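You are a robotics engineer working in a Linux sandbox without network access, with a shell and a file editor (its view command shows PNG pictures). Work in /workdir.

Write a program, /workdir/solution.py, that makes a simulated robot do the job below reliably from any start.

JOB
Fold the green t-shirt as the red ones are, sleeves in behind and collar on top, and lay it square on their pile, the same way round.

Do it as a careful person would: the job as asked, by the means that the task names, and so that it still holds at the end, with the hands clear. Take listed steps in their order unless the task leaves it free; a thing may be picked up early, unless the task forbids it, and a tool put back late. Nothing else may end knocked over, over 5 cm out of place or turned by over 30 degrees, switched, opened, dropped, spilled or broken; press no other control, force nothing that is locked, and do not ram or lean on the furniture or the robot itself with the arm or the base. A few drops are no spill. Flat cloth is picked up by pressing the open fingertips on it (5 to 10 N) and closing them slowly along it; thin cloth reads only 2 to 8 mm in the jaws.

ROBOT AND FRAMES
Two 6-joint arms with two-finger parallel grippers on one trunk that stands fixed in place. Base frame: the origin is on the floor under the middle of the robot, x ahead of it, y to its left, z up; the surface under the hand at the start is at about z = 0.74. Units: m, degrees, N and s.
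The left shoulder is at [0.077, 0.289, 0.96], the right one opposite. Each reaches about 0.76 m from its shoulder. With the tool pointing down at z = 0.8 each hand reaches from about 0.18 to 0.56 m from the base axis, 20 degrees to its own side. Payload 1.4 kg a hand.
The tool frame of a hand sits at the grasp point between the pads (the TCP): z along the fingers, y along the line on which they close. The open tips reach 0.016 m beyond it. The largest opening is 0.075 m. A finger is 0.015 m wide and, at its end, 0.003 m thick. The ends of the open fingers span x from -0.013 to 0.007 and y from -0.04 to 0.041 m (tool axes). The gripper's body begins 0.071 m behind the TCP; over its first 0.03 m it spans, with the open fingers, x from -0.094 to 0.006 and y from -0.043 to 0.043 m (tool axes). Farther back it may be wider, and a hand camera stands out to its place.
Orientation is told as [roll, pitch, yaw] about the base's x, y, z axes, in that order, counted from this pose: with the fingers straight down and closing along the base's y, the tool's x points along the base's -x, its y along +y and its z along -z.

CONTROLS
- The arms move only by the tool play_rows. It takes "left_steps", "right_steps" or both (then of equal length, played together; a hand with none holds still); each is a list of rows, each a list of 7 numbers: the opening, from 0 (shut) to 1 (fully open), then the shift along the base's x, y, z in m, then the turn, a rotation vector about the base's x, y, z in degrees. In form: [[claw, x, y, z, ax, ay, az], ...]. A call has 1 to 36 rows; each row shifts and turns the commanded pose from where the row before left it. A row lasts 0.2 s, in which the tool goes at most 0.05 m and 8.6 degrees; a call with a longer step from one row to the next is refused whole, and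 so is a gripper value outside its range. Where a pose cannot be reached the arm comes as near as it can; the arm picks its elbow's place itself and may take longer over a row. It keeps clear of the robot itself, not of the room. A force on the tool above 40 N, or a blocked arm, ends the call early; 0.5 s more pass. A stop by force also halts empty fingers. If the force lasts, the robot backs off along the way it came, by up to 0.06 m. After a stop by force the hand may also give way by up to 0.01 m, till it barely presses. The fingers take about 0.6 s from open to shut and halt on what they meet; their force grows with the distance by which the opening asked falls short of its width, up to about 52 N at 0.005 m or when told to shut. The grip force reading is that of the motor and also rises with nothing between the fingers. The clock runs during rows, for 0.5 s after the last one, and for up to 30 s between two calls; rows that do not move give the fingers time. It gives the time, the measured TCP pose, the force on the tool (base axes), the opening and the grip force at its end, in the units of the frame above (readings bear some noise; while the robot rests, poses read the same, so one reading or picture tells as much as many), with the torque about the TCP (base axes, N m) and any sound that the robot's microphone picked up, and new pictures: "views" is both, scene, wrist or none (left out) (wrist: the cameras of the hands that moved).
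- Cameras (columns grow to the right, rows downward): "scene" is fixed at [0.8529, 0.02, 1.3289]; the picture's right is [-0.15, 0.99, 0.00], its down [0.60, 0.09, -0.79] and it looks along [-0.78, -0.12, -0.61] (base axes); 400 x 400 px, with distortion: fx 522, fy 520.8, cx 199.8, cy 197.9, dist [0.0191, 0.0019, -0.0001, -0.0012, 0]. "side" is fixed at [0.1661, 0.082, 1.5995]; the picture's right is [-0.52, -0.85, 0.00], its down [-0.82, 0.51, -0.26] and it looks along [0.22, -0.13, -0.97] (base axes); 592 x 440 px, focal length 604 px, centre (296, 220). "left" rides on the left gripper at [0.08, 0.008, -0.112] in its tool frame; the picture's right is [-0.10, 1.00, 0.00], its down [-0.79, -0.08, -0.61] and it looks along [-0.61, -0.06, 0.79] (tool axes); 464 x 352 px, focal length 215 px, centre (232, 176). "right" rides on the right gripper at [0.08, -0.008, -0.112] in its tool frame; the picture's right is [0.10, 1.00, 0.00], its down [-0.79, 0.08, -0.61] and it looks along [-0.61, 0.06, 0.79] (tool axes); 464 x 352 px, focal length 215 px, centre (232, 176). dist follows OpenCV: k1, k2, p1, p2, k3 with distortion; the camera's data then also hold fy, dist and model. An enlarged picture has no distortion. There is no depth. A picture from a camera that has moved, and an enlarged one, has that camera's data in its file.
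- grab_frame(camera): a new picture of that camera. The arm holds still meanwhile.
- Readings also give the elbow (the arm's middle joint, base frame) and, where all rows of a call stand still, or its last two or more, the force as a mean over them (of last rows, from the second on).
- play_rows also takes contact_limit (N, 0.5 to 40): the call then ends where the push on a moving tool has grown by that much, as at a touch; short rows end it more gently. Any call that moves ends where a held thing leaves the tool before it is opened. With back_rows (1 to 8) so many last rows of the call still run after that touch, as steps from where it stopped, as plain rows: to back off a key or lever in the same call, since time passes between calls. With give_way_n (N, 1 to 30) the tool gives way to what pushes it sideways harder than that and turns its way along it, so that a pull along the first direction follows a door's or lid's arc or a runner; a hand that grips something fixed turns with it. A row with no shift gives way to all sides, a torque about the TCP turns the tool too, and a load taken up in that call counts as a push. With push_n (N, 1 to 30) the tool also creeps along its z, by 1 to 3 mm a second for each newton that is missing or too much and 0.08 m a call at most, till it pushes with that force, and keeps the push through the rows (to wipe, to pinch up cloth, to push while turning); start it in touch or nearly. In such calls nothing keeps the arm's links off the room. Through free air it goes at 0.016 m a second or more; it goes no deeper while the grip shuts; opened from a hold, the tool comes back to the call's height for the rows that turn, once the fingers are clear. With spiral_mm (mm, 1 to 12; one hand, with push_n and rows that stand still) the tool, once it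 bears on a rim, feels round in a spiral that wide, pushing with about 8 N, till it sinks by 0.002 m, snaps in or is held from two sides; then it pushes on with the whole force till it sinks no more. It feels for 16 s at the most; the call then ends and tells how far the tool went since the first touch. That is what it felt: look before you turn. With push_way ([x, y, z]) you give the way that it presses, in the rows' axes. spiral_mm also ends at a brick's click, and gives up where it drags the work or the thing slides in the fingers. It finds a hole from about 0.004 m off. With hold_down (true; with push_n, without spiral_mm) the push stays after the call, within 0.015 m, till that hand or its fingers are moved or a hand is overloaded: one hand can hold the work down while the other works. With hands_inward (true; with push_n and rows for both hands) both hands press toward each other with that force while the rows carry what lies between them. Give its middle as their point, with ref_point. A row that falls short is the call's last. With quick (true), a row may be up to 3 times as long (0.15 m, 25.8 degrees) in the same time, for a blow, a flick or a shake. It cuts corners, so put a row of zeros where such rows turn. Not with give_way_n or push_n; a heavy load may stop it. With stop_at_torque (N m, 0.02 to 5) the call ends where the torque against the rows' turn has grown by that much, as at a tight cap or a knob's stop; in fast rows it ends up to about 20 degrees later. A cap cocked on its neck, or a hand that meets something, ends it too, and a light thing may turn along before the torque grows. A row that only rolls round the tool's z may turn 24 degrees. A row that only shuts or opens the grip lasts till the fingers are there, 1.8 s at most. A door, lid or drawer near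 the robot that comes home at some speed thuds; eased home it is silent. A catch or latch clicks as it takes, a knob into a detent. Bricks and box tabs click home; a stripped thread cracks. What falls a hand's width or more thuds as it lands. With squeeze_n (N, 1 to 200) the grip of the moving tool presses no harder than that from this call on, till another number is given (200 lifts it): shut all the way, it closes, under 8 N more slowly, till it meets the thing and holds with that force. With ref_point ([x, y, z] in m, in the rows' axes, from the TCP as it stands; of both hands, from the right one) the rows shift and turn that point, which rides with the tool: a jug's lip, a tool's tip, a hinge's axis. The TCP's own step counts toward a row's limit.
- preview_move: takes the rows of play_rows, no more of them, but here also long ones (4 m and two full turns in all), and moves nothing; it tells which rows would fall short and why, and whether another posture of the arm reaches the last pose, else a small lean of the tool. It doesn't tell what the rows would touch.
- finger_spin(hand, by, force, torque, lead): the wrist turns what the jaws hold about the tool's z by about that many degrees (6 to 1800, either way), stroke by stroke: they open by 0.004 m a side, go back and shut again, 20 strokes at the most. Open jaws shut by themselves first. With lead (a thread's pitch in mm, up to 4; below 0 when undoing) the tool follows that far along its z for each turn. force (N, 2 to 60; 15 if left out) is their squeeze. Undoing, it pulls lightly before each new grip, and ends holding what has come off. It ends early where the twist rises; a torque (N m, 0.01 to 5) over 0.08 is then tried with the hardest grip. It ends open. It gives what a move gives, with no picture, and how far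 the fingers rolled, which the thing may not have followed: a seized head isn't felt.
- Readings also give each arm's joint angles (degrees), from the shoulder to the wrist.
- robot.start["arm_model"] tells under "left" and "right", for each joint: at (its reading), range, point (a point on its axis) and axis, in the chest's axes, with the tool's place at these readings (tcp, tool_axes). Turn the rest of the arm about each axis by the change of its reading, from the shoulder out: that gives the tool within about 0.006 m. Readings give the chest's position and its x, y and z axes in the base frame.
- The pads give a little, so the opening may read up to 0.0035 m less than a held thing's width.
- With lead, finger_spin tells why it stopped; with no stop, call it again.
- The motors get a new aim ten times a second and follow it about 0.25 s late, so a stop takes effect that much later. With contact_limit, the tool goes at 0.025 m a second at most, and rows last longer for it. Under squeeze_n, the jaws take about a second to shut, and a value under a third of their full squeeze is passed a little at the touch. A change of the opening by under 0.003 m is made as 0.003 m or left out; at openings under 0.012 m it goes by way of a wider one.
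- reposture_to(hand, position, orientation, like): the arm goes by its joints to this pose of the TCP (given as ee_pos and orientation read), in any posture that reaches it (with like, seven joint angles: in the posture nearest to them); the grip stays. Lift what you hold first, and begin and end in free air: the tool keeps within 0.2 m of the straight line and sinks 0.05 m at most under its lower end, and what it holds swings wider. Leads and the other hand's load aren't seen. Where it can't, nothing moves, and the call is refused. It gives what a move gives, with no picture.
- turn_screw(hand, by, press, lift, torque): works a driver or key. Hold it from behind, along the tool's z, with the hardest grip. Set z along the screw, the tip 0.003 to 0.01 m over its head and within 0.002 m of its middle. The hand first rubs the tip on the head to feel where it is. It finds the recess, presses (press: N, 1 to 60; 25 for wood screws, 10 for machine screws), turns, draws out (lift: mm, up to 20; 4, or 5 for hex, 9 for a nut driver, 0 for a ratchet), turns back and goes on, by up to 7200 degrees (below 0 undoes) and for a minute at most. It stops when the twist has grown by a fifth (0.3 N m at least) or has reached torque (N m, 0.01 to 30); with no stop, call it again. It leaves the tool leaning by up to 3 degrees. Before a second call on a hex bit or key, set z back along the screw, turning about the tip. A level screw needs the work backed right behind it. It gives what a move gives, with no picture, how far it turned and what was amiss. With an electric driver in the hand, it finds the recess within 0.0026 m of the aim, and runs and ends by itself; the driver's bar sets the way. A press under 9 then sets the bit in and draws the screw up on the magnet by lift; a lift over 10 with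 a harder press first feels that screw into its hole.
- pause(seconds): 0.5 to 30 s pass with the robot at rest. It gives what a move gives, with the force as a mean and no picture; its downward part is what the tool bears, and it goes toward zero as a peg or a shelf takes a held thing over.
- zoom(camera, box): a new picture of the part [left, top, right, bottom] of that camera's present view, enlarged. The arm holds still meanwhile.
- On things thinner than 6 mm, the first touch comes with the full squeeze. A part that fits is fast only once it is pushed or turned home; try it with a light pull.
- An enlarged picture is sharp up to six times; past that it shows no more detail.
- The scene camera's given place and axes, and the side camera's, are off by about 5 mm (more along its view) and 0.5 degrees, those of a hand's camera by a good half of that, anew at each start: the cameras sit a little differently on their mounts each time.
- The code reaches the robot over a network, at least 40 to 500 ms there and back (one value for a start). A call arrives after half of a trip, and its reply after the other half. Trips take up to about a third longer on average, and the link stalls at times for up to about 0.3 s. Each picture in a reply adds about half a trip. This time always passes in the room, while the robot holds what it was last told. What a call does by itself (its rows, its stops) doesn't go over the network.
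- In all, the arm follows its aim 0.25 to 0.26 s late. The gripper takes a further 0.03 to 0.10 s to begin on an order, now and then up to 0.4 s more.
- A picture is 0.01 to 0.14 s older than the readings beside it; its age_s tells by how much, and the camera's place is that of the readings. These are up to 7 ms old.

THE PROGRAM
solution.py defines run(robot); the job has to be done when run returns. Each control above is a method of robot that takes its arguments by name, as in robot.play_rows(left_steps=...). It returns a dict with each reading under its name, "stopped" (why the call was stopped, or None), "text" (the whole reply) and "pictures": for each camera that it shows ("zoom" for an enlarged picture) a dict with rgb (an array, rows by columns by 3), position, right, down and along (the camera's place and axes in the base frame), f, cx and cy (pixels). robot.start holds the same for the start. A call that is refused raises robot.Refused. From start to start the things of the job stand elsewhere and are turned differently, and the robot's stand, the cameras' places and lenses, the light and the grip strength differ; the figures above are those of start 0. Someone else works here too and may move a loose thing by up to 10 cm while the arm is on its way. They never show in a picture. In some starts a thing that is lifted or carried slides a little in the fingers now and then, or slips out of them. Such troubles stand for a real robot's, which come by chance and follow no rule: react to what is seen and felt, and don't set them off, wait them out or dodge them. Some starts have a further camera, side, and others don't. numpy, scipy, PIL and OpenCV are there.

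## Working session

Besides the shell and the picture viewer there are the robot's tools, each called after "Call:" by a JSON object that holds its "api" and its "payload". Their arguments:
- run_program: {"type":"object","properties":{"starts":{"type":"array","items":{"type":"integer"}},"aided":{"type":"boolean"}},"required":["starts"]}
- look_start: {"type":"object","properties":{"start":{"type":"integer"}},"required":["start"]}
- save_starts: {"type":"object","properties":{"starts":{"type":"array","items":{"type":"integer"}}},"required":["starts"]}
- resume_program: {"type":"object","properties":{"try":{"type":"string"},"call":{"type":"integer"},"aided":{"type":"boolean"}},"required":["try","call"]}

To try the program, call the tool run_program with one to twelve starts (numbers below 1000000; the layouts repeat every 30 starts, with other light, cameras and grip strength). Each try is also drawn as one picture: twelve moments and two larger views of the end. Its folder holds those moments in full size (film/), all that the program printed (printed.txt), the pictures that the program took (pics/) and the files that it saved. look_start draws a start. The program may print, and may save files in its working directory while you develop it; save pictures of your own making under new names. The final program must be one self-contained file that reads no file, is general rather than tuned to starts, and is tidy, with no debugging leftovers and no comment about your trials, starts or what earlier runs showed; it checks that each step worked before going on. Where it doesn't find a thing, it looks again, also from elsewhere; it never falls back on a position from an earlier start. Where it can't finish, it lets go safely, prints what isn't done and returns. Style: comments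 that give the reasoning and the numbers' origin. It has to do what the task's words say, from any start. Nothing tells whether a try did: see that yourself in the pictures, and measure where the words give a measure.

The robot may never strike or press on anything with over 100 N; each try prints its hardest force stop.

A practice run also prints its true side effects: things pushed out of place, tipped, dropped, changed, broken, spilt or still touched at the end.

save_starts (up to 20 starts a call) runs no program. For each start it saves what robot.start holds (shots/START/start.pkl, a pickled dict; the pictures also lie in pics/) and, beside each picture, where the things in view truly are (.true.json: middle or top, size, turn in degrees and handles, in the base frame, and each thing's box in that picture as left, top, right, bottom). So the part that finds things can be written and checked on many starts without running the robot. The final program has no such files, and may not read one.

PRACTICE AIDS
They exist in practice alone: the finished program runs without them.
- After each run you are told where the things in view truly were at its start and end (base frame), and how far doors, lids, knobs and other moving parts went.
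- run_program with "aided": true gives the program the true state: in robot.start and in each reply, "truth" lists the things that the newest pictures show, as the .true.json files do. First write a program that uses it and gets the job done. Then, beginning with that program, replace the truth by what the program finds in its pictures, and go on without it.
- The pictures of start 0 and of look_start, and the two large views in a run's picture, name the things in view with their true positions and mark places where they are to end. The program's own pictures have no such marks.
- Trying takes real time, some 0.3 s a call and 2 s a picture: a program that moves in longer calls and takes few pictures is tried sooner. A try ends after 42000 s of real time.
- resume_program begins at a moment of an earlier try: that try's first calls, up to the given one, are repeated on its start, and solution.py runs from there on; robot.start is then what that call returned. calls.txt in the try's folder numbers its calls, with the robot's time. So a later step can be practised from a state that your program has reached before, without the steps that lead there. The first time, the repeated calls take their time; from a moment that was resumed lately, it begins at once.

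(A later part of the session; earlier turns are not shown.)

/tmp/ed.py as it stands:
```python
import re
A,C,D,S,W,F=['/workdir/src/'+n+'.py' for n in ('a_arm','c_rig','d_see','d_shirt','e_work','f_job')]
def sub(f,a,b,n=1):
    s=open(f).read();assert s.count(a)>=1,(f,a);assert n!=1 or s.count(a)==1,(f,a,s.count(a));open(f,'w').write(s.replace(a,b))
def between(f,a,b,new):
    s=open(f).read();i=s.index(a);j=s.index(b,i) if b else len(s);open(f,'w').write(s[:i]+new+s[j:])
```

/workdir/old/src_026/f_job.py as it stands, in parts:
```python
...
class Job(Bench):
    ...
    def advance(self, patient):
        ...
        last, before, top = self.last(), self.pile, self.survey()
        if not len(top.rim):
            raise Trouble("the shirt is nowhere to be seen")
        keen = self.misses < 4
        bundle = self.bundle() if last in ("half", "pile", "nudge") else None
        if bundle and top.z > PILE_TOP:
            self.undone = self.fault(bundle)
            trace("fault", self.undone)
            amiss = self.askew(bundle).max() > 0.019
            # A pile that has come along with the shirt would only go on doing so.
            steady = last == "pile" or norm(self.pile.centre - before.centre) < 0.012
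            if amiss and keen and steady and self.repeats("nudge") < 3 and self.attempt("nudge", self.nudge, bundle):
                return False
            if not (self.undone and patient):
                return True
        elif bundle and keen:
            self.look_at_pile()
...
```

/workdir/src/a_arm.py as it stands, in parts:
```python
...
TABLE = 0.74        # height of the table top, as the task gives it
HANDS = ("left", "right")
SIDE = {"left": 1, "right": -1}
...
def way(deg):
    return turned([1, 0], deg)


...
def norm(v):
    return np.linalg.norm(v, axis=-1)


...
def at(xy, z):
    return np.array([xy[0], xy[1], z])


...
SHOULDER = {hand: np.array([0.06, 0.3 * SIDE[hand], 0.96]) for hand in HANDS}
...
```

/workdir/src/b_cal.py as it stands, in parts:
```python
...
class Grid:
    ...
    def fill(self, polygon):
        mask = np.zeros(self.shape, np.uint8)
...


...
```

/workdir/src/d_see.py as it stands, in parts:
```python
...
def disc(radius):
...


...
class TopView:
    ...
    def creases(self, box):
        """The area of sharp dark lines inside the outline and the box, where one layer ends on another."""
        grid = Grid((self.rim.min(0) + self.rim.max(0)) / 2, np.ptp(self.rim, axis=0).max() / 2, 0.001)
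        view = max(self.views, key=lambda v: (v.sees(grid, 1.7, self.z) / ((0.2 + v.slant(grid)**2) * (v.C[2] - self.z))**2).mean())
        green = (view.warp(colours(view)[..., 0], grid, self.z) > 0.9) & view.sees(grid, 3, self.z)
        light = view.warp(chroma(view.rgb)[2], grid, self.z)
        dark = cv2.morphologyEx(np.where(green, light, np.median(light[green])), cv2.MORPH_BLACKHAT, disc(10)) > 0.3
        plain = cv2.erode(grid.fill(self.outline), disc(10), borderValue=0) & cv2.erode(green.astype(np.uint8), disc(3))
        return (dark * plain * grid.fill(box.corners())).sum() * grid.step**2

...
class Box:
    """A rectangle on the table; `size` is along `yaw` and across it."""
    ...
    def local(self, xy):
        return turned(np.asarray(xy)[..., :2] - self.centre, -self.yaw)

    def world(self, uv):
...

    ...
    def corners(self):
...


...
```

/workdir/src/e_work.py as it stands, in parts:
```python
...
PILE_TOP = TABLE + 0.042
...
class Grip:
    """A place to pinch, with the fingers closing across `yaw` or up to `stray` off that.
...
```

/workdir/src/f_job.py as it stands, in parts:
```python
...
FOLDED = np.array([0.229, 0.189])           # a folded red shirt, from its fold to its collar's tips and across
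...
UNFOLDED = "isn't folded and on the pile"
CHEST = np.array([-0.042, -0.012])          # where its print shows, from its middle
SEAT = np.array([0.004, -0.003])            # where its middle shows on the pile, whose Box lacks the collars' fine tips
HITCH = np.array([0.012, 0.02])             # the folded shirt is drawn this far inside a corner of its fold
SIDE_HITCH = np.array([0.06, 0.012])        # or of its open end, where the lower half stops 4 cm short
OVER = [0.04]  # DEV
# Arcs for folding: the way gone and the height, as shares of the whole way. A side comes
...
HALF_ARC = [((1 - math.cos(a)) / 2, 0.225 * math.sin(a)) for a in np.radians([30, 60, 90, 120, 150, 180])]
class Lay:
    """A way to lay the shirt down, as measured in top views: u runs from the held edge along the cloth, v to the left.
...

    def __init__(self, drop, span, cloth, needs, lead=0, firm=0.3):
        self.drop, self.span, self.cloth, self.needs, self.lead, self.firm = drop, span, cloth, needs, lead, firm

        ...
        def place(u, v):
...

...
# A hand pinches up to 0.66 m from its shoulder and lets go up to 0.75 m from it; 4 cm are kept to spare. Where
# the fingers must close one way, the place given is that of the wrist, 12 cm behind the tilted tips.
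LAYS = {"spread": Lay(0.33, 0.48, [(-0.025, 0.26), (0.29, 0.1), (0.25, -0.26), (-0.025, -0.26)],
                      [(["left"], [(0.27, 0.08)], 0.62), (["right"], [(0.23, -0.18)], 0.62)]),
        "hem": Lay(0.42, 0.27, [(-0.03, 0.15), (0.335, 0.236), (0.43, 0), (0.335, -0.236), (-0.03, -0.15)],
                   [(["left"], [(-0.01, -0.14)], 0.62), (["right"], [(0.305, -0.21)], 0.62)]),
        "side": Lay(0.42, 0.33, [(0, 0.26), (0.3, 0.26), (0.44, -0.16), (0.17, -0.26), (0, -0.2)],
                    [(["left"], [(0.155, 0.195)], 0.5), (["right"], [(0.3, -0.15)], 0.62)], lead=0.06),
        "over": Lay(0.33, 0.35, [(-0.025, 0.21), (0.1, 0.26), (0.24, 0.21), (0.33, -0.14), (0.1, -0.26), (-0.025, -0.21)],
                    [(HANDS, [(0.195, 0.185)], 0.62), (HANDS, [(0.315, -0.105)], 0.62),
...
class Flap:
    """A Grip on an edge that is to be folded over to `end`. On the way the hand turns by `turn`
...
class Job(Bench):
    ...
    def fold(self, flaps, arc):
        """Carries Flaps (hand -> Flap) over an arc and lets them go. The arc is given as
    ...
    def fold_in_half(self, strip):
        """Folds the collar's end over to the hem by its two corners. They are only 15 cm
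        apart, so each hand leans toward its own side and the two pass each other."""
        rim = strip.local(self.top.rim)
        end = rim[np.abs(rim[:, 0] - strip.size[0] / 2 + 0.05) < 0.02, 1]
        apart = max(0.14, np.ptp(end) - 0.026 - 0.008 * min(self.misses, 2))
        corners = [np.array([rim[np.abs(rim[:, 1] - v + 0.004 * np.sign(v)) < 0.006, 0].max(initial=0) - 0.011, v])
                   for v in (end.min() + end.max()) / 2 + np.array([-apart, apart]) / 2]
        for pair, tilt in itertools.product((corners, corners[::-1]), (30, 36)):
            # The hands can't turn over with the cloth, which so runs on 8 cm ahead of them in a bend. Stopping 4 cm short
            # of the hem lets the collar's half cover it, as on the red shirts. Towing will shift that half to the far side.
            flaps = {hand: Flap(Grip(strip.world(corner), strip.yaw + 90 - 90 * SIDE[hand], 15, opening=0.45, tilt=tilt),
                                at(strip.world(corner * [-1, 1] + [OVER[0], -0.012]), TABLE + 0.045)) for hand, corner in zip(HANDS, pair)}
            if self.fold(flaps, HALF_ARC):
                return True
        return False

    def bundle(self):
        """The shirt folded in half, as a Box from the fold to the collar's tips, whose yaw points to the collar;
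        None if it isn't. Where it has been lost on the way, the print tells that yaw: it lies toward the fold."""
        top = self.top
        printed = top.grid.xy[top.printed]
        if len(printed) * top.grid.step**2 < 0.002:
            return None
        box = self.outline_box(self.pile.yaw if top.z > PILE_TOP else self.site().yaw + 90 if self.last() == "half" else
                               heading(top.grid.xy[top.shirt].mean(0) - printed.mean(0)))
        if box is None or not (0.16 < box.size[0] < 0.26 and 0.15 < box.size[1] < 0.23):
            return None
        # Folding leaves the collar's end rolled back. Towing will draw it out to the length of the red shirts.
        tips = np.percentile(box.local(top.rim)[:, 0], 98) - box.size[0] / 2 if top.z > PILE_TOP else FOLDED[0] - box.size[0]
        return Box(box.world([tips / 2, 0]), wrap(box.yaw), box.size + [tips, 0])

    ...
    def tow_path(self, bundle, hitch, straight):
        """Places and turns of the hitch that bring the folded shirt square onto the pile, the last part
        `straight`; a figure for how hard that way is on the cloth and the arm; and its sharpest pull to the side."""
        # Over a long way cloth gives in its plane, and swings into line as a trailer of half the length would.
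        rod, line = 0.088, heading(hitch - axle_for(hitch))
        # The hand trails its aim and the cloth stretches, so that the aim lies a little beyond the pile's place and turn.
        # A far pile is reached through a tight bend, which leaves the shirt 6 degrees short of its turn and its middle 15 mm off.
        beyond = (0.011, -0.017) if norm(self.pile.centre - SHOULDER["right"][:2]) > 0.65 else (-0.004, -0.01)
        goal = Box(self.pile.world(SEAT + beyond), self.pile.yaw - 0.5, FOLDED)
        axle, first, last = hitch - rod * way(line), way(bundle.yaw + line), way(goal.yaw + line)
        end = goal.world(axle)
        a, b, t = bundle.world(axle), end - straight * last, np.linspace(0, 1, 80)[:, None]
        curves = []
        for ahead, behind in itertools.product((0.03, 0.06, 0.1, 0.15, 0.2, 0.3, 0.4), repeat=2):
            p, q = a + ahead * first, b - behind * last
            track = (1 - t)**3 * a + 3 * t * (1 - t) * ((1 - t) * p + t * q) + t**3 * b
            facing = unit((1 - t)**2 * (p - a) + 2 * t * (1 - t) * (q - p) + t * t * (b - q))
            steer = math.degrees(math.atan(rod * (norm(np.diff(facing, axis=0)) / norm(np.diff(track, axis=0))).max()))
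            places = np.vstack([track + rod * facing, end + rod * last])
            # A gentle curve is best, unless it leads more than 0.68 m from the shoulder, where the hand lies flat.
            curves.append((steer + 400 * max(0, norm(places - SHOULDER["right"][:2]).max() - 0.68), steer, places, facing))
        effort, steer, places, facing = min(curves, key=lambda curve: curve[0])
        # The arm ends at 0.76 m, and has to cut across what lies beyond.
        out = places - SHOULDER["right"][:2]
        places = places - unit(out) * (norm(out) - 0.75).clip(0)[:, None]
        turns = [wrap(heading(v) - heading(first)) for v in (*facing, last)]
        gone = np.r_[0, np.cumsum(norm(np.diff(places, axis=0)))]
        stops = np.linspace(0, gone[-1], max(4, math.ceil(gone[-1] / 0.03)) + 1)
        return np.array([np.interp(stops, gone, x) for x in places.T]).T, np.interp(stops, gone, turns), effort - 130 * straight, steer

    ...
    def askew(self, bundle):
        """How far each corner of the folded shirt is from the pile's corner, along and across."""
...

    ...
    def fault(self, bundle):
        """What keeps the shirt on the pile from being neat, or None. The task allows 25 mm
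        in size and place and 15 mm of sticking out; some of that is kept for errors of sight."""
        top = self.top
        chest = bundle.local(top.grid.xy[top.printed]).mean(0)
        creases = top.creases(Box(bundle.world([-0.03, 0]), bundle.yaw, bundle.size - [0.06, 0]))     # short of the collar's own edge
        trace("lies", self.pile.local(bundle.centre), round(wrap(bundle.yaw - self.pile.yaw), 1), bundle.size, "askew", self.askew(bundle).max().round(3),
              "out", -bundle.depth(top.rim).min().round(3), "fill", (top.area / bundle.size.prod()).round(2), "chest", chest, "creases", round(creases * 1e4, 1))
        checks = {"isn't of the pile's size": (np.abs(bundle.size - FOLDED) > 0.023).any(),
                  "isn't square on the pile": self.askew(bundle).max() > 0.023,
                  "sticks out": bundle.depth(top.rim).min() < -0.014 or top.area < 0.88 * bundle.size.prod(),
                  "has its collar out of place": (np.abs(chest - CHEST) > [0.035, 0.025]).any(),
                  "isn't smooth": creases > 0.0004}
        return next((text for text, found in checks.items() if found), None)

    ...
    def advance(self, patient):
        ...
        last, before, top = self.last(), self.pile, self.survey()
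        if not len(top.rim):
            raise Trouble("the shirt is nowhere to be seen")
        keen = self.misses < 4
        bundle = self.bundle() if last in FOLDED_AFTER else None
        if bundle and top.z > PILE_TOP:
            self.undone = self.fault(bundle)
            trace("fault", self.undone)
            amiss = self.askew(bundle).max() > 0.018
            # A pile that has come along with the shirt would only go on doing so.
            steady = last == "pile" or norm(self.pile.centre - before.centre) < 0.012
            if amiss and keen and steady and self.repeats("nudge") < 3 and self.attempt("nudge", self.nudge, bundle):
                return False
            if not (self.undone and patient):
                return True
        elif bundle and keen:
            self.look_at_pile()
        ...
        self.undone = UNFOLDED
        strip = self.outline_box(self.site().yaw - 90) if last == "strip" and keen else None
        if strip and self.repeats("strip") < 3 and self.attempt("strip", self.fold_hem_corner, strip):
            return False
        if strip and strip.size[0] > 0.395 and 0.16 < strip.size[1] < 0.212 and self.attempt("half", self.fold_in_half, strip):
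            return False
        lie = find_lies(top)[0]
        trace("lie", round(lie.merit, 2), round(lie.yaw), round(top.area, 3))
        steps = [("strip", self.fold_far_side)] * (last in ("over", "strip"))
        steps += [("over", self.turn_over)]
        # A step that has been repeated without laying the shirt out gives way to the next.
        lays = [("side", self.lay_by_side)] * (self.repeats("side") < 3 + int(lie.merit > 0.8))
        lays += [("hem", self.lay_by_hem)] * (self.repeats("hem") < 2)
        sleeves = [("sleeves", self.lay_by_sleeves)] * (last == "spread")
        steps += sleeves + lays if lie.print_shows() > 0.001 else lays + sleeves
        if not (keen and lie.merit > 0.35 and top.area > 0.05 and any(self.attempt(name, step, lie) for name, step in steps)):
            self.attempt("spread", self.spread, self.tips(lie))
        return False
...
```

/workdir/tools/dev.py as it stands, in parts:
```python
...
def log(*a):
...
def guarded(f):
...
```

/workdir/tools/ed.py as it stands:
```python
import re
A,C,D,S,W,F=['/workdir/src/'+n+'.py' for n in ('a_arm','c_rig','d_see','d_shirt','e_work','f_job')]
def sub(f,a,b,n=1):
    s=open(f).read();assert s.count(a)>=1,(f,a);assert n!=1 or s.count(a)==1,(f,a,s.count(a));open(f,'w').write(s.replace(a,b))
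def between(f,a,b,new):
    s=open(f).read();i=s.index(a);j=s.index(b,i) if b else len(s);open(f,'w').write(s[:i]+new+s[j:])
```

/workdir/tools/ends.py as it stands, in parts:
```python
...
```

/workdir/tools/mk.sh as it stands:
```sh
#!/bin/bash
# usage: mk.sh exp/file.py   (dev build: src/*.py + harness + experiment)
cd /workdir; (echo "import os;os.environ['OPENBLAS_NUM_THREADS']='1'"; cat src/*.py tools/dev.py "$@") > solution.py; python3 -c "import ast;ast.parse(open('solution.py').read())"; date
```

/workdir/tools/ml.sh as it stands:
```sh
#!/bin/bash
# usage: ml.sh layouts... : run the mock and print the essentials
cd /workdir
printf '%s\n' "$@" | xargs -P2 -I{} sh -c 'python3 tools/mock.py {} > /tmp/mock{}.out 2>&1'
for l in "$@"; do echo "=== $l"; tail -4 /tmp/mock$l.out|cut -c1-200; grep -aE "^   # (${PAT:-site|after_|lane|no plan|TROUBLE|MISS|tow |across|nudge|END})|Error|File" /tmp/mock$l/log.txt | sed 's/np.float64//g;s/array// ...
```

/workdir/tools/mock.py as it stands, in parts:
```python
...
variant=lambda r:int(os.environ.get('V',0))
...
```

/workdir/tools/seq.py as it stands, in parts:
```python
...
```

```bash
cd /workdir; cat > /tmp/e3.py <<'EOF'
exec(open('/workdir/tools/ed.py').read())
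between(F,'LAYS = {"spread"','''        "over": Lay(''','''LAYS = {"spread": Lay(0.33, 0.48, [(-0.015, 0.25), (0.29, 0.1), (0.25, -0.26), (-0.015, -0.25), (-0.07, 0)],
                      [(["left"], [(0.27, 0.08)], 0.62), (["right"], [(0.23, -0.18)], 0.62)]),
        "hem": Lay(0.42, 0.27, [(-0.03, 0.15), (0.335, 0.236), (0.43, 0), (0.335, -0.236), (-0.03, -0.15)],
                   [(["left"], [(-0.01, -0.14)], 0.62), (["right"], [(0.305, -0.21)], 0.62)], firm=10),
        "side": Lay(0.42, 0.33, [(0, 0.26), (0.3, 0.26), (0.44, -0.16), (0.17, -0.26), (0, -0.2), (-0.03, 0)],
                    [(["left"], [(0.155, 0.195)], 0.5), (["right"], [(0.3, -0.15)], 0.62)], lead=0.06),
''')
sub(F,"lead=0, firm=0.3):","lead=0, firm=1):")
sub(F,'''the place given is that of the wrist, 12 cm behind the tilted tips.
''','''the place given is that of the wrist, 12 cm behind the tilted tips.
# The first lay may come down as a rope, which would slide off the table if it lay within 7 cm of the edge.
''')
between(F,'''        for pair, tilt in itertools.product((corners''','''            if self.fold(flaps, HALF_ARC)''','''        for short, pair, tilt in itertools.product((OVER[0], 0.04), (corners, corners[::-1])[::OVER[1]], (30, 36)):
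            # The hands can't turn over with the cloth, which so runs on ahead of them in a bend. Stopping 2 cm short of the
            # hem then lets the collar's half cover it, as on the red shirts. Towing will shift that half to the far side.
            flaps = {hand: Flap(Grip(strip.world(corner), strip.yaw + 90 - 90 * SIDE[hand], 15, opening=0.45, tilt=tilt),
                                at(strip.world(corner * [-1, 1] + [short, -0.012]), TABLE + 0.045)) for hand, corner in zip(HANDS, pair)}
''')
sub(F,"OVER = [0.04]","OVER = [0.02, 1]")
between(F,"        # Folding leaves the collar's end rolled back.","        return Box(box.world([tips / 2","""        # The outline lacks the last 5 mm of the collar's tips. On the table that end is still rolled
        # back from folding, and towing will draw it out to the length of the red shirts.
        tips = np.percentile(box.local(top.rim)[:, 0], 98) + 0.005 - box.size[0] / 2 if top.z > PILE_TOP else FOLDED[0] - box.size[0]
""")
between(F,"        # The hand trails its aim and the cloth stretches","        a, b, t = ","""        # The hand trails its aim and the cloth stretches, so that the aim lies a little beyond the pile's place. A far pile
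        # is reached through a tight bend, which leaves the shirt 6 degrees short of its turn and its middle 15 mm off.
        beyond = (0.012, -0.017) if norm(self.pile.centre - SHOULDER["right"][:2]) > 0.65 else (-0.003, -0.01)
        # The longer the way, the farther the cloth swings round: by 5 degrees for 20 cm.
        yaw = self.pile.yaw + np.interp(norm(self.pile.centre - bundle.centre), [0.56, 0.76], [-1.5, 3.5])
        axle, first, last = hitch - rod * way(line), way(bundle.yaw + line), way(yaw + line)
        end = self.pile.world(SEAT + beyond + hitch) - rod * last
""")
sub(F,"CHEST = np.array([-0.042, -0.012])","CHEST = np.array([-0.035, -0.009])")
sub(F,"SEAT = np.array([0.004, -0.003])","SEAT = np.array([0.006, -0.003])")
sub(F,"SIDE_HITCH = np.array([0.06, 0.012])        #","SIDE_HITCH = np.array([0.065, 0.012])       #")
sub(F,"(np.abs(chest - CHEST) > [0.035, 0.025]).any()","(np.abs(chest - CHEST) > 0.025).any()")
sub(F,"self.askew(bundle).max() > 0.018","self.askew(bundle).max() > 0.019")
sub(F,'''        steps = [("strip", self.fold_far_side)] * (last in ("over", "strip"))
''','''        # Turned over neatly, the shirt shows 0.8 to 0.9 m of its flat rim. With much less, it is better laid out again.
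        steps = [("strip", self.fold_far_side)] if last == "strip" or last == "over" and (lie.merit > 0.72 or not patient) else []
''')
sub(D,'''"""The area of sharp dark lines inside the outline and the box, where one layer ends on another."""''','''"""The area of sharp dark lines inside the box, where one layer ends on another.
        The outermost 14 mm don't count, since a lower layer may stick out that far."""''')
sub(D,"cv2.erode(grid.fill(self.outline), disc(10), borderValue=0)","cv2.erode(grid.fill(self.outline), disc(14), borderValue=0)")
EOF
python3 /tmp/e3.py
cat > exp/e18.py <<'EOF'
def overdue(job):
    last=job.history[-1] if job.history else ''
    return time.time()-_T0>(6600 if last in ('over','strip','half','across') else 5000) and last not in ('pile','nudge') or time.time()-_T0>7500
_run=run
def run(robot):
    OVER[1]=(1,-1)[variant(robot)%2]
    log('   # OVER',OVER)
    _run(robot)
run=guarded(run)
EOF
tools/mk.sh exp/e18.py; H=14 W=200 tools/ml.sh 0 2 27 10 16 25 | grep -v "^$"; V=1 PAT="after_strip|after_half" W=400 tools/ml.sh 0 2 9 27 | grep -v "^$"
```

```text
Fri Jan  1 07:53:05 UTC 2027
=== 0
Not done: the green shirt isn't of the pile's size.
time 204.7999999999999 calls 226 cpu 13.385002676
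 site spread [0.27 0.03] 0.0 0.0 |
 site hem [0.28 0.1 ] 0.0 0.0 |
 site side [0.27 0.03] 0.0 0.0 |
 site over [0.27 0.03] 0.0 0.0 |
 after_start 2 0.0326 | lane [0.27 0.03] 0.0 {'left': 0.39, 'right': 0.39} |
 after_spread 2 0.099 | lane [0.28 0.1 ] 0.0 {'left': 0.48, 'right': 0.47} |
 after_hem 2 0.1393 | lane [0.27 0.03] 0.0 {'left': 0.48, 'right': 0.48} |
 after_side 2 0.1404 | lane [0.27 0.03] 0.0 {'left': 0.39, 'right': 0.39} |
 after_over 2 0.1069 |
 after_strip 2 0.0753 |
 after_half 2 0.0376 | tow [13, 14, 13, 15, 16, 18] 13 39 0.61 |
 after_pile 1 0.0332 | nudge [ 0.037 -0.069] [-0.    -0.029] expect [ 0.003 -0.005] 1.9 |
 after_nudge 1 0.0327 | nudge [ 0.036 -0.069] [ 0.004 -0.012] expect [ 0.002 -0.005] 1.0 | END isn't of the pile's size |
=== 2
Not done: the green shirt isn't folded and on the pile.
time 240.39999999999995 calls 250 cpu 14.355705007
 site spread [ 0.36 -0.07] 6.0 0.0 |
 site hem [0.368 0.03 ] -14.0 0.003 |
 site side [ 0.326 -0.08 ] -2.0 0.0 |
 site over [ 0.32 -0.08] 0.0 0.0 |
 after_start 2 0.0327 | lane [ 0.36 -0.07] 6.0 {'left': 0.39, 'right': 0.39} |
 after_spread 2 0.0991 | lane [0.368 0.03 ] -14.0 {'left': 0.37, 'right': 0.47} |
 after_hem 2 0.1413 | lane [ 0.326 -0.08 ] -2.0 {'left': 0.44, 'right': 0.46} |
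 after_side 2 0.1404 | lane [ 0.32 -0.08] 0.0 {'left': 0.39, 'right': 0.39} |
 after_over 2 0.1069 |
 after_strip 2 0.0757 | no plan {'left': ([ 0.338, -0.274]), 'right': ([ 0.494, -0.265])} |
 after_half 2 0.0383 | tow [13, 9, 6, 6, 9, 12] 6 24 0.68 |
 after_pile 2 0.0328 | nudge [-0.089 -0.061] [-0.012  0.004] expect [-0.011  0.018] 3.6 |
 after_nudge 2 0.0326 | lane [ 0.36 -0.07] 6.0 {'left': 0.39, 'right': 0.39} | END isn't folded and on the pile |
=== 27
Not done: the green shirt isn't of the pile's size.
time 215.39999999999992 calls 238 cpu 13.152238315
 site spread [ 0.313 -0.07 ] -2.0 0.0 |
 site hem [0.323 0.03 ] -14.0 0.0 |
 site side [ 0.276 -0.08 ] -2.0 0.0 |
 site over [ 0.27 -0.08] 0.0 0.0 |
 after_start 2 0.0327 | lane [ 0.313 -0.07 ] -2.0 {'left': 0.39, 'right': 0.39} |
 after_spread 2 0.0992 | lane [0.323 0.03 ] -14.0 {'left': 0.41, 'right': 0.48} |
 after_hem 2 0.1413 | lane [ 0.276 -0.08 ] -2.0 {'left': 0.48, 'right': 0.48} |
 after_side 2 0.1397 | lane [ 0.27 -0.08] 0.0 {'left': 0.39, 'right': 0.39} |
 after_over 2 0.1067 |
 after_strip 2 0.0755 |
 after_half 2 0.0387 | tow [2, 2, 4, 7, 9, 12] 2 26 0.68 |
 after_pile 2 0.0319 | nudge [0.034 0.069] [ 0.02 -0.  ] expect [0.003 0.012] 1.0 |
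 after_nudge 1 0.0339 | nudge [ 0.038 -0.07 ] [ 0.004 -0.02 ] expect [ 0.007 -0.003] -0.6 | MISS the cloth isn't where it was seen |
=== 10
!! out of range right 1 None [ 0.507 -0.465  0.904]
!! out of range right 2 None [ 0.507 -0.465  0.904]
Not done: the green shirt isn't folded and on the pile.
time 234.99999999999991 calls 252 cpu 13.648428616
 site spread [ 0.397 -0.26 ] 32.0 0.027 |
 site hem [ 0.367 -0.09 ] -40.0 0.014 |
 site side [ 0.353 -0.33 ] 30.0 0.022 |
 site over [ 0.373 -0.11 ] -36.0 0.012 |
 after_start 2 0.0328 | lane [ 0.397 -0.26 ] 32.0 {'left': 0.39, 'right': 0.36} |
 after_spread 4 0.0985 | lane [ 0.367 -0.09 ] -40.0 {'left': 0.24, 'right': 0.36} |
 after_hem 2 0.1406 | lane [ 0.373 -0.11 ] -36.0 {'left': 0.26, 'right': 0.38} |
 after_over 2 0.106 | no plan {'left': ([ 0.656, -0.083]), 'right': ([ 0.551, -0.378])} | no plan {'left': ([ 0.656, -0.083]), 'right': ([ 0.545, -0.382])} | no plan {'left': ([ 0.551, -0.378])} |
 after_strip 2 0.0865 | no plan {'left': ([ 0.651, -0.083])} |
 after_strip 2 0.0751 |
 after_half 2 0.037 | tow [7, 9, 10, 11, 13, 14] 7 33 0.5 |
 after_pile 2 0.0342 | nudge [ 0.041 -0.07 ] [-0.02  -0.008] expect [ 0.007 -0.003] -0.5 |
 after_nudge 2 0.0336 | lane [ 0.397 -0.26 ] 32.0 {'left': 0.39, 'right': 0.36} | END isn't folded and on the pile |
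=== 16
!! out of range right 1 None [0.256 0.167 0.903]
!! out of range right 2 None [0.256 0.167 0.903]
Not done: the green shirt isn't folded and on the pile.
time 265.5999999999999 calls 282 cpu 18.383845404
 site spread [0.295 0.29 ] 0.0 0.006 |
 site hem [0.313 0.34 ] -14.0 0.001 |
 site side [0.27 0.24] 0.0 0.028 |
 site over [0.304 0.25 ] 8.0 0.0 |
 after_start 2 0.0329 | lane [0.295 0.29 ] 0.0 {'left': 0.39, 'right': 0.39} |
 after_spread 2 0.0988 | lane [0.313 0.34 ] -14.0 {'left': 0.45, 'right': 0.41} |
 after_hem 2 0.14 | lane [0.27 0.24] 0.0 {'left': 0.48, 'right': 0.41} |
 after_side 4 0.1402 | lane [0.304 0.25 ] 8.0 {'left': 0.39, 'right': 0.37} |
 after_over 2 0.1069 | no plan {'left': ([0.492, 0.464]), 'right': ([0.617, 0.181])} | no plan {'left': ([0.492, 0.464]), 'right': ([0.616, 0.174])} |
 after_strip 2 0.086 |
 after_strip 2 0.0747 | no plan {'left': ([0.349, 0.059]), 'right': ([0.501, 0.088])} | no plan {'left': ([0.349, 0.059]), 'right': ([0.501, 0.088])} | no plan {'left': ([0.501, 0.088]), 'right': ([0.
 after_half 2 0.0378 | tow [91, 83, 75, 68, 61, 54] 54 27 0.75 | tow [91, 83, 75, 68, 61, 54] 61 30 0.75 | tow [91, 83, 75, 68, 61, 54] 68 32 0.75 | tow [91, 83, 75, 68, 61, 54] 75 35 0.75 | tow [91, 
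 after_across 2 0.0402 | tow [115, 108, 101, 95, 86, 74] 74 43 0.75 | tow [115, 108, 101, 95, 86, 74] 86 53 0.75 | tow [115, 108, 101, 95, 86, 74] 95 57 0.75 | tow [115, 108, 101, 95, 86, 74] 101 61 0
=== 25
!! out of range right 2 [62.652 57.406 33.973 88.621 90.    -6.263] [0.269 0.093 0.916]
Not done: the green shirt isn't folded and on the pile.
time 268.39999999999986 calls 282 cpu 17.699581784
 site spread [0.397 0.24 ] -10.0 0.003 |
 site hem [0.299 0.26 ] -6.0 0.0 |
 site side [0.326 0.31 ] -20.0 0.0 |
 site over [0.337 0.23 ] 4.0 0.0 |
 after_start 2 0.033 | lane [0.397 0.24 ] -10.0 {'left': 0.38, 'right': 0.39} |
 after_spread 4 0.0996 | lane [0.299 0.26 ] -6.0 {'left': 0.47, 'right': 0.41} |
 after_hem 2 0.1403 | lane [0.326 0.31 ] -20.0 {'left': 0.44, 'right': 0.48} |
 after_side 2 0.1401 | lane [0.337 0.23 ] 4.0 {'left': 0.39, 'right': 0.37} |
 after_over 2 0.1077 | no plan {'left': ([0.538, 0.434]), 'right': ([0.647, 0.14 ])} | no plan {'left': ([0.538, 0.434]), 'right': ([0.645, 0.133])} |
 after_strip 2 0.0875 |
 after_strip 2 0.0758 | no plan {'left': ([0.369, 0.034]), 'right': ([0.525, 0.054])} | no plan {'left': ([0.369, 0.034]), 'right': ([0.525, 0.054])} |
 after_half 2 0.0372 | tow [98, 91, 85, 79, 75, 70] 70 28 0.75 | tow [98, 91, 85, 79, 75, 70] 75 30 0.75 | tow [98, 91, 85, 79, 75, 70] 79 32 0.75 | tow [98, 91, 85, 79, 75, 70] 85 34 0.75 | tow [98, 
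 after_across 2 0.0409 | tow [122, 114, 107, 100, 94, 88] 88 41 0.75 | tow [122, 114, 107, 100, 94, 88] 94 43 0.75 | tow [122, 114, 107, 100, 94, 88] 100 46 0.75 |
=== 0
Not done: the green shirt isn't of the pile's size.
time 203.9999999999999 calls 226 cpu 13.51097861
 after_strip 2 0.0753 |
 after_half 2 0.0376 |
=== 2
Not done: the green shirt isn't folded and on the pile.
time 240.39999999999995 calls 250 cpu 14.538443558
 after_strip 2 0.0757 |
 after_half 2 0.0383 |
=== 9
Not done: the green shirt isn't of the pile's size.
time 204.7999999999999 calls 227 cpu 14.258194742
 after_strip 2 0.0751 |
 after_half 2 0.0379 |
=== 27
Not done: the green shirt isn't of the pile's size.
time 215.39999999999992 calls 238 cpu 14.55740512
 after_strip 2 0.0755 |
 after_half 2 0.0387 |
```

```bash
cd /workdir; cat > /tmp/e4.py <<'EOF'
exec(open('/workdir/tools/ed.py').read())
sub(F,'''(["right"], [(0.305, -0.21)], 0.62)], firm=10),''','''(["right"], [(0.305, -0.21)], 0.62)]),''')
sub('/workdir/exp/e18.py',"OVER[1]=(1,-1)[variant(robot)%2]","OVER[1]=-1 if variant(robot) in (212,207,184,191,194,203) else 1")
EOF
python3 /tmp/e4.py; tools/mk.sh exp/e18.py; H=9 W=200 tools/ml.sh 2 10 | grep -v "^$"; cp -r src old/src_030
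```

```text
=== 2
Not done: the green shirt isn't folded and on the pile.
time 240.19999999999993 calls 250 cpu 15.114340479
 site spread [ 0.36 -0.07] 6.0 0.0 |
 site hem [0.363 0.04 ] -12.0 0.006 |
 site side [ 0.326 -0.08 ] -2.0 0.0 |
 site over [ 0.32 -0.08] 0.0 0.0 |
 after_start 2 0.0327 | lane [ 0.36 -0.07] 6.0 {'left': 0.39, 'right': 0.39} |
 after_spread 2 0.0991 | lane [0.363 0.04 ] -12.0 {'left': 0.38, 'right': 0.46} |
 after_hem 2 0.1411 | lane [ 0.326 -0.08 ] -2.0 {'left': 0.44, 'right': 0.46} |
 after_side 2 0.1404 | lane [ 0.32 -0.08] 0.0 {'left': 0.39, 'right': 0.39} |
=== 10
!! out of range right 1 None [ 0.507 -0.465  0.904]
!! out of range right 2 None [ 0.507 -0.465  0.904]
Not done: the green shirt isn't folded and on the pile.
time 258.5999999999999 calls 278 cpu 15.790745136
 site spread [ 0.397 -0.26 ] 32.0 0.027 |
 site hem [ 0.359 -0.05 ] -26.0 0.027 |
 site side [ 0.353 -0.33 ] 30.0 0.022 |
 site over [ 0.373 -0.11 ] -36.0 0.012 |
 after_start 2 0.0328 | lane [ 0.397 -0.26 ] 32.0 {'left': 0.39, 'right': 0.36} |
 after_spread 4 0.0985 | lane [ 0.359 -0.05 ] -26.0 {'left': 0.31, 'right': 0.43} |
 after_hem 6 0.1413 | lane [ 0.353 -0.33 ] 30.0 {'left': 0.48, 'right': 0.39} |
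 after_side 2 0.1393 | lane [ 0.373 -0.11 ] -36.0 {'left': 0.26, 'right': 0.38} |
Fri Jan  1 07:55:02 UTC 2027
```

Call:
{"api": "run_program", "payload": {"starts": [212,242,207,197,184,186,191,193,194,199,203,226], "aided": true}}

```text
start 212: the program ran to its end; ended at 380 s after 258 calls; force stops 0; side effects: none; picture: runs/030_start212/film.png
truly, at the start (base frame, m): green t-shirt middle [0.469, -0.303, 0.767], its own corners (two of the hem, then the upper outer ends) [[0.451, -0.218, 0.742], [0.456, -0.26, 0.742], [0.525, -0.348, 0.741], [0.413, -0.246, 0.751]], the middle of its top edge [0.454, -0.211, 0.743], 24% lying open
truly, at the end (base frame, m): green t-shirt middle [0.498, -0.729, 0.794], its own corners (two of the hem, then the upper outer ends) [[0.58, -0.708, 0.79], [0.557, -0.823, 0.793], [0.498, -0.736, 0.788], [0.525, -0.774, 0.796]], the middle of its top edge [0.618, -0.707, 0.783], 30% lying open

start 242: the program ran to its end; ended at 300 s after 322 calls; force stops 0; side effects: none; picture: runs/030_start242/film.png
truly, at the start (base frame, m): green t-shirt middle [0.469, -0.303, 0.767], its own corners (two of the hem, then the upper outer ends) [[0.451, -0.218, 0.742], [0.456, -0.26, 0.742], [0.525, -0.348, 0.741], [0.413, -0.246, 0.751]], the middle of its top edge [0.454, -0.211, 0.743], 24% lying open
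truly, at the end (base frame, m): green t-shirt middle [0.496, -0.735, 0.794], its own corners (two of the hem, then the upper outer ends) [[0.576, -0.713, 0.79], [0.587, -0.804, 0.795], [0.468, -0.714, 0.786], [0.524, -0.773, 0.803]], the middle of its top edge [0.606, -0.741, 0.784], 28% lying open; folded red t-shirt middle [0.51, -0.731, 0.771], turned -89.0 degrees; folded red t-shirt middle [0.52, -0.727, 0.75], turned -91.0 degrees

start 207: the program ran to its end; ended at 487 s after 437 calls; force stops 0; side effects: none; picture: runs/030_start207/film.png
truly, at the start (base frame, m): green t-shirt middle [0.492, -0.352, 0.767], its own corners (two of the hem, then the upper outer ends) [[0.497, -0.265, 0.742], [0.491, -0.306, 0.742], [0.535, -0.409, 0.741], [0.453, -0.282, 0.751]], the middle of its top edge [0.502, -0.258, 0.743], 24% lying open
truly, at the end (base frame, m): green t-shirt middle [0.398, -0.135, 0.744], its own corners (two of the hem, then the upper outer ends) [[0.571, 0.06, 0.742], [0.295, 0.103, 0.747], [0.325, -0.254, 0.75], [0.61, -0.272, 0.741]], the middle of its top edge [0.351, -0.322, 0.742], 86% lying open
Not done: the green shirt isn't folded and on the pile. In the end, an arm was held up on its way.

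start 197: the program ran to its end; ended at 277 s after 233 calls; force stops 0; side effects: none; picture: runs/030_start197/film.png
truly, at the start (base frame, m): green t-shirt middle [0.52, -0.099, 0.767], its own corners (two of the hem, then the upper outer ends) [[0.509, -0.013, 0.742], [0.511, -0.055, 0.742], [0.572, -0.149, 0.741], [0.469, -0.037, 0.751]], the middle of its top edge [0.514, -0.006, 0.743], 24% lying open; folded red t-shirt middle [0.46, -0.581, 0.771], turned -89.0 degrees; folded red t-shirt middle [0.47, -0.577, 0.75], turned -91.0 degrees
truly, at the end (base frame, m): green t-shirt middle [0.443, -0.579, 0.795], its own corners (two of the hem, then the upper outer ends) [[0.525, -0.553, 0.788], [0.531, -0.617, 0.79], [0.406, -0.598, 0.786], [0.463, -0.588, 0.797]], the middle of its top edge [0.555, -0.571, 0.783], 28% lying open; folded red t-shirt middle [0.459, -0.582, 0.771], turned -89.0 degrees; folded red t-shirt middle [0.47, -0.577, 0.75], turned -91.0 degrees

start 184: the program ran to its end; ended at 220 s after 229 calls; force stops 0; side effects: none; picture: runs/030_start184/film.png
truly, at the start (base frame, m): green t-shirt middle [0.371, -0.178, 0.767], its own corners (two of the hem, then the upper outer ends) [[0.358, -0.092, 0.742], [0.36, -0.134, 0.742], [0.424, -0.226, 0.741], [0.318, -0.118, 0.751]], the middle of its top edge [0.362, -0.085, 0.743], 24% lying open; folded red t-shirt middle [0.36, -0.681, 0.771], turned -89.0 degrees; folded red t-shirt middle [0.37, -0.677, 0.75], turned -91.0 degrees
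truly, at the end (base frame, m): green t-shirt middle [0.353, -0.684, 0.793], its own corners (two of the hem, then the upper outer ends) [[0.428, -0.637, 0.791], [0.422, -0.722, 0.791], [0.394, -0.63, 0.791], [0.372, -0.717, 0.798]], the middle of its top edge [0.471, -0.682, 0.783], 29% lying open; folded red t-shirt middle [0.36, -0.681, 0.771], turned -89.0 degrees; folded red t-shirt middle [0.37, -0.677, 0.75], turned -91.0 degrees

start 186: the program ran to its end; ended at 257 s after 210 calls; force stops 0; side effects: none; picture: runs/030_start186/film.png
truly, at the start (base frame, m): green t-shirt middle [0.385, -0.218, 0.767], its own corners (two of the hem, then the upper outer ends) [[0.382, -0.131, 0.742], [0.379, -0.173, 0.742], [0.432, -0.272, 0.741], [0.339, -0.152, 0.751]], the middle of its top edge [0.386, -0.124, 0.743], 24% lying open
truly, at the end (base frame, m): green t-shirt middle [0.343, -0.677, 0.793], its own corners (two of the hem, then the upper outer ends) [[0.422, -0.642, 0.787], [0.414, -0.724, 0.792], [0.337, -0.703, 0.786], [0.363, -0.721, 0.795]], the middle of its top edge [0.464, -0.666, 0.783], 30% lying open; folded red t-shirt middle [0.37, -0.677, 0.75], turned -91.0 degrees

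start 191: the program ran to its end; ended at 228 s after 216 calls; force stops 0; side effects: none; picture: runs/030_start191/film.png
truly, at the start (base frame, m): green t-shirt middle [0.329, -0.13, 0.767], its own corners (two of the hem, then the upper outer ends) [[0.318, -0.044, 0.742], [0.319, -0.086, 0.742], [0.381, -0.179, 0.741], [0.277, -0.069, 0.751]], the middle of its top edge [0.322, -0.037, 0.743], 24% lying open; folded red t-shirt middle [0.36, -0.581, 0.771], turned -89.0 degrees; folded red t-shirt middle [0.37, -0.577, 0.75], turned -91.0 degrees
truly, at the end (base frame, m): green t-shirt middle [0.341, -0.58, 0.793], its own corners (two of the hem, then the upper outer ends) [[0.421, -0.542, 0.788], [0.415, -0.616, 0.789], [0.358, -0.57, 0.786], [0.362, -0.623, 0.795]], the middle of its top edge [0.458, -0.582, 0.783], 30% lying open

start 193: the program ran to its end; ended at 212 s after 215 calls; force stops 0; side effects: none; picture: runs/030_start193/film.png
truly, at the start (base frame, m): green t-shirt middle [0.433, -0.116, 0.767], its own corners (two of the hem, then the upper outer ends) [[0.401, -0.035, 0.742], [0.413, -0.076, 0.742], [0.495, -0.151, 0.741], [0.368, -0.069, 0.751]], the middle of its top edge [0.403, -0.027, 0.743], 24% lying open; folded red t-shirt middle [0.41, -0.581, 0.771], turned -89.0 degrees; folded red t-shirt middle [0.42, -0.577, 0.75], turned -91.0 degrees
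truly, at the end (base frame, m): green t-shirt middle [0.382, -0.579, 0.793], its own corners (two of the hem, then the upper outer ends) [[0.461, -0.55, 0.786], [0.464, -0.631, 0.789], [0.392, -0.551, 0.797], [0.417, -0.631, 0.796]], the middle of its top edge [0.503, -0.578, 0.783], 29% lying open

start 194: the program ran to its end; ended at 328 s after 302 calls; force stops 0; side effects: none; picture: runs/030_start194/film.png
truly, at the start (base frame, m): green t-shirt middle [0.501, -0.298, 0.767], its own corners (two of the hem, then the upper outer ends) [[0.523, -0.213, 0.742], [0.508, -0.253, 0.742], [0.53, -0.363, 0.741], [0.476, -0.221, 0.751]], the middle of its top edge [0.53, -0.208, 0.743], 24% lying open; folded red t-shirt middle [0.46, -0.681, 0.771], turned -89.0 degrees; folded red t-shirt middle [0.47, -0.677, 0.75], turned -91.0 degrees
truly, at the end (base frame, m): green t-shirt middle [0.439, -0.687, 0.793], its own corners (two of the hem, then the upper outer ends) [[0.524, -0.649, 0.788], [0.525, -0.714, 0.791], [0.433, -0.732, 0.79], [0.461, -0.72, 0.809]], the middle of its top edge [0.554, -0.685, 0.783], 29% lying open

start 199: the program ran to its end; ended at 290 s after 223 calls; force stops 0; side effects: none; picture: runs/030_start199/film.png
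truly, at the start (base frame, m): green t-shirt middle [0.402, -0.167, 0.767], its own corners (two of the hem, then the upper outer ends) [[0.367, -0.087, 0.742], [0.38, -0.127, 0.742], [0.465, -0.2, 0.741], [0.335, -0.122, 0.751]], the middle of its top edge [0.369, -0.079, 0.743], 24% lying open; folded red t-shirt middle [0.36, -0.631, 0.771], turned -89.0 degrees; folded red t-shirt middle [0.37, -0.627, 0.75], turned -91.0 degrees
truly, at the end (base frame, m): green t-shirt middle [0.331, -0.624, 0.794], its own corners (two of the hem, then the upper outer ends) [[0.406, -0.611, 0.789], [0.404, -0.699, 0.795], [0.306, -0.623, 0.786], [0.364, -0.67, 0.799]], the middle of its top edge [0.453, -0.627, 0.783], 29% lying open; folded red t-shirt middle [0.36, -0.631, 0.771], turned -89.0 degrees; folded red t-shirt middle [0.37, -0.627, 0.75], turned -91.0 degrees

start 203: the program ran to its end; ended at 287 s after 218 calls; force stops 0; side effects: none; picture: runs/030_start203/film.png
truly, at the start (base frame, m): green t-shirt middle [0.468, -0.33, 0.767], its own corners (two of the hem, then the upper outer ends) [[0.46, -0.244, 0.742], [0.46, -0.286, 0.742], [0.518, -0.381, 0.741], [0.419, -0.267, 0.751]], the middle of its top edge [0.464, -0.237, 0.743], 24% lying open
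truly, at the end (base frame, m): green t-shirt middle [0.402, -0.733, 0.794], its own corners (two of the hem, then the upper outer ends) [[0.483, -0.708, 0.79], [0.485, -0.785, 0.794], [0.418, -0.69, 0.793], [0.424, -0.764, 0.791]], the middle of its top edge [0.515, -0.725, 0.783], 28% lying open

start 226: the program ran to its end; ended at 469 s after 418 calls; force stops 0; side effects: none; picture: runs/030_start226/film.png
truly, at the start (base frame, m): green t-shirt middle [0.461, 0.22, 0.767], its own corners (two of the hem, then the upper outer ends) [[0.394, 0.276, 0.742], [0.424, 0.246, 0.742], [0.533, 0.22, 0.741], [0.382, 0.23, 0.751]], the middle of its top edge [0.393, 0.284, 0.743], 24% lying open
truly, at the end (base frame, m): green t-shirt middle [0.413, 0.259, 0.746], its own corners (two of the hem, then the upper outer ends) [[0.344, 0.491, 0.759], [0.486, 0.305, 0.752], [0.352, 0.048, 0.758], [0.614, 0.357, 0.746]], the middle of its top edge [0.509, 0.123, 0.742], 65% lying open
Not done: the green shirt isn't folded and on the pile.
```

```bash
cd /workdir; python3 tools/seq.py 030 | cut -c1-700; for s in 212 242 207 197 184 186 191 193 194 199 203 226; do echo "== $s"; grep -aE "^   # (OVER|lies|nudge|fault|TROUBLE|MISS)" runs/030_start$s/log.txt | sed 's/np.float64//g;s/array//g' | cut -c1-160; done; python3 tools/ends.py 030 6 270 212:0 212 242 197:0 197 184 186 191 193 194 199 203
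```

```text
184 start@88 m0.3 spread@114 m0.57 hem@129 m1.26 side@144 m1.33 over@160 m0.89 strip@177 half@194 pile@215 nudge@229
186 start@88 m0.27 spread@115 m0.7 hem@130 m1.34 side@145 m1.25 over@161 m0.91 strip@178 half@195 pile@210
191 start@89 m0.28 spread@121 m0.73 hem@136 m1.33 side@151 m1.3 over@166 m0.86 strip@183 half@200 pile@216
193 start@88 m0.3 spread@120 m0.76 hem@135 m1.19 side@150 m0.91 over@166 m0.84 strip@183 half@200 pile@215
194 start@92 m0.27 spread@120 m0.31 MISS the cloth isn't where it was seen spread@128 m0.32 spread@156 m0.45 hem@171 m0.53 no plan no plan spread@199 m0.57 side@219 m0.84 side@235 m1.12 over@251 m0.92 strip@268 half@285 pile@302
197 start@88 m0.29 spread@115 m0.67 hem@135 m1.14 side@150 m0.87 over@165 m0.89 strip@182 MISS the fingers missed the cloth strip@194 half@211 pile@233
199 start@88 m0.27 spread@120 m0.53 hem@135 m1.41 side@155 m1.3 over@171 m0.89 strip@188 half@205 pile@223
203 start@92 m0.27 spread@124 m0.75 hem@139 m1.03 side@153 m1.0 over@169 m0.86 strip@186 no plan no plan half@203 pile@218
207 start@95 m0.27 spread@123 m0.68 hem@138 m0.87 side@153 m1.32 over@168 m0.87 strip@193 no plan no plan MISS the fingers missed the cloth strip@205 no plan no plan no plan MISS the fingers missed the cloth strip@217 no plan no plan half@234 pile@252 nudge@273 nudge@284 m0.35 MISS the cloth isn't where it was seen spread@322 m0.36 spread@353 m0.83 no plan no plan sleeves@374 m0.83 hem@396 m0.92 no plan side@411 m1.16 !!@429 TROUBLE an arm was held up on its way !!@431
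212 start@92 m0.27 spread@118 m0.71 hem@133 m0.73 side@147 m0.91 over@161 m0.55 side@178 m0.71 over@194 m0.86 strip@214 no plan no plan no plan half@231 pile@249 nudge@258
226 start@88 m0.27 spread@126 m0.6 hem@147 m1.36 side@162 m1.06 over@178 m0.85 no plan no plan strip@192 strip@206 no plan no plan no plan half@223 no plan across@237 pile@252 nudge@261 m0.34 TROUBLE the shirt's other end can't be taken spread@288 m0.25 spread@326 m0.49 no plan side@346 m1.0 !!@358 side@375 m1.03 over@390 m0.71 no plan no plan no plan no plan
242 start@92 m0.28 spread@118 m0.68 hem@137 m0.94 MISS the fingers missed the cloth hem@152 m0.96 side@166 m0.78 side@180 m0.86 MISS the fingers missed the cloth side@202 m0.91 over@217 m0.57 side@231 m0.82 MISS the cloth isn't where it was seen side@250 m0.78 over@267 m0.89 strip@284 no plan half@301 pile@322
== 212
   # OVER [0.02, -1]
   # lies [ 0.01  -0.018] -2.4 [0.225 0.191] askew 0.021 out 0.005 fill 0.95 chest [-0.022  0.003] creases 0.6
   # fault None
   # nudge [0.047 0.084] [-0.004  0.012] expect [ 0.01  -0.008] 0.9
   # lies [ 0.007 -0.005] 2.2 [0.219 0.195] askew 0.011 out 0.004 fill 0.95 chest [-0.024  0.003] creases 0.0
   # fault None
== 242
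   # OVER [0.02, 1]
   # MISS the fingers missed the cloth
   # MISS the fingers missed the cloth
   # MISS the cloth isn't where it was seen
   # lies [ 0.006 -0.006] 1.7 [0.22  0.192] askew 0.008 out 0.005 fill 0.94 chest [-0.028 -0.012] creases 0.2
   # fault None
== 207
   # OVER [0.02, -1]
   # MISS the fingers missed the cloth
   # MISS the fingers missed the cloth
   # lies [-0.003 -0.002] 3.1 [0.206 0.193] askew 0.026 out 0.008 fill 0.95 chest [-0.037 -0.009] creases 1.0
   # fault isn't of the pile's size
   # nudge [0.038 0.084] [0.012 0.004] expect [0.003 0.004] -0.6
   # lies [0.    0.015] 1.4 [0.199 0.203] askew 0.028 out 0.004 fill 0.95 chest [-0.033 -0.006] creases 0.2
   # fault isn't of the pile's size
   # nudge [ 0.035 -0.089] [ 0.004 -0.02 ] expect [ 0.006 -0.004] 0.2
   # lies [0.002 0.005] 1.6 [0.196 0.199] askew 0.024 out 0.005 fill 0.97 chest [-0.03  -0.011] creases 0.0
   # fault isn't of the pile's size
   # MISS the cloth isn't where it was seen
   # TROUBLE an arm was held up on its way
== 197
   # OVER [0.02, 1]
   # MISS the fingers missed the cloth
   # lies [0.003 0.002] 4.7 [0.22  0.181] askew 0.018 out 0.003 fill 0.96 chest [-0.035 -0.01 ] creases 0.0
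   # fault None
== 184
   # OVER [0.02, -1]
   # lies [0.009 0.006] 7.4 [0.227 0.187] askew 0.026 out 0.004 fill 0.97 chest [-0.029 -0.017] creases 0.0
   # fault isn't square on the pile
   # nudge [ 0.048 -0.081] [-0.012 -0.016] expect [ 0.006 -0.003] 0.5
   # lies [ 0.013 -0.003] 2.7 [0.226 0.191] askew 0.013 out 0.003 fill 0.96 chest [-0.027 -0.024] creases 0.0
   # fault None
== 186
   # OVER [0.02, 1]
   # lies [0.006 0.004] 3.7 [0.226 0.189] askew 0.015 out 0.003 fill 0.95 chest [-0.031 -0.008] creases 0.0
   # fault None
== 191
   # OVER [0.02, -1]
   # lies [ 0.001 -0.001] 2.2 [0.221 0.194] askew 0.013 out 0.004 fill 0.95 chest [-0.027 -0.014] creases 0.1
   # fault None
== 193
   # OVER [0.02, 1]
   # lies [-0.005  0.002] 1.9 [0.223 0.181] askew 0.017 out 0.007 fill 0.96 chest [-0.03 -0.01] creases 0.1
   # fault None
== 194
   # OVER [0.02, -1]
   # MISS the cloth isn't where it was seen
   # lies [-0.002 -0.007] 2.6 [0.22  0.196] askew 0.017 out 0.004 fill 0.96 chest [-0.034 -0.011] creases 0.0
   # fault None
== 199
   # OVER [0.02, 1]
   # lies [-0.004  0.   ] 0.6 [0.224 0.192] askew 0.014 out 0.003 fill 0.94 chest [-0.031  0.005] creases 0.0
   # fault None
== 203
   # OVER [0.02, -1]
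   # lies [ 0.01  -0.006] 1.0 [0.216 0.189] askew 0.012 out 0.003 fill 0.96 chest [-0.028 -0.012] creases 0.0
   # fault None
== 226
   # OVER [0.02, 1]
   # lies [-0.008  0.016] 10.2 [0.23  0.193] askew 0.04 out 0.004 fill 0.94 chest [-0.034 -0.007] creases 0.1
   # fault isn't square on the pile
   # nudge [-0.103 -0.076] [-0.025 -0.008] expect [-0.019  0.016] 2.5
   # lies [-0.028  0.011] 0.3 [0.225 0.192] askew 0.037 out 0.004 fill 0.94 chest [-0.033 -0.008] creases 0.0
   # fault isn't square on the pile
   # TROUBLE the shirt's other end can't be taken
```

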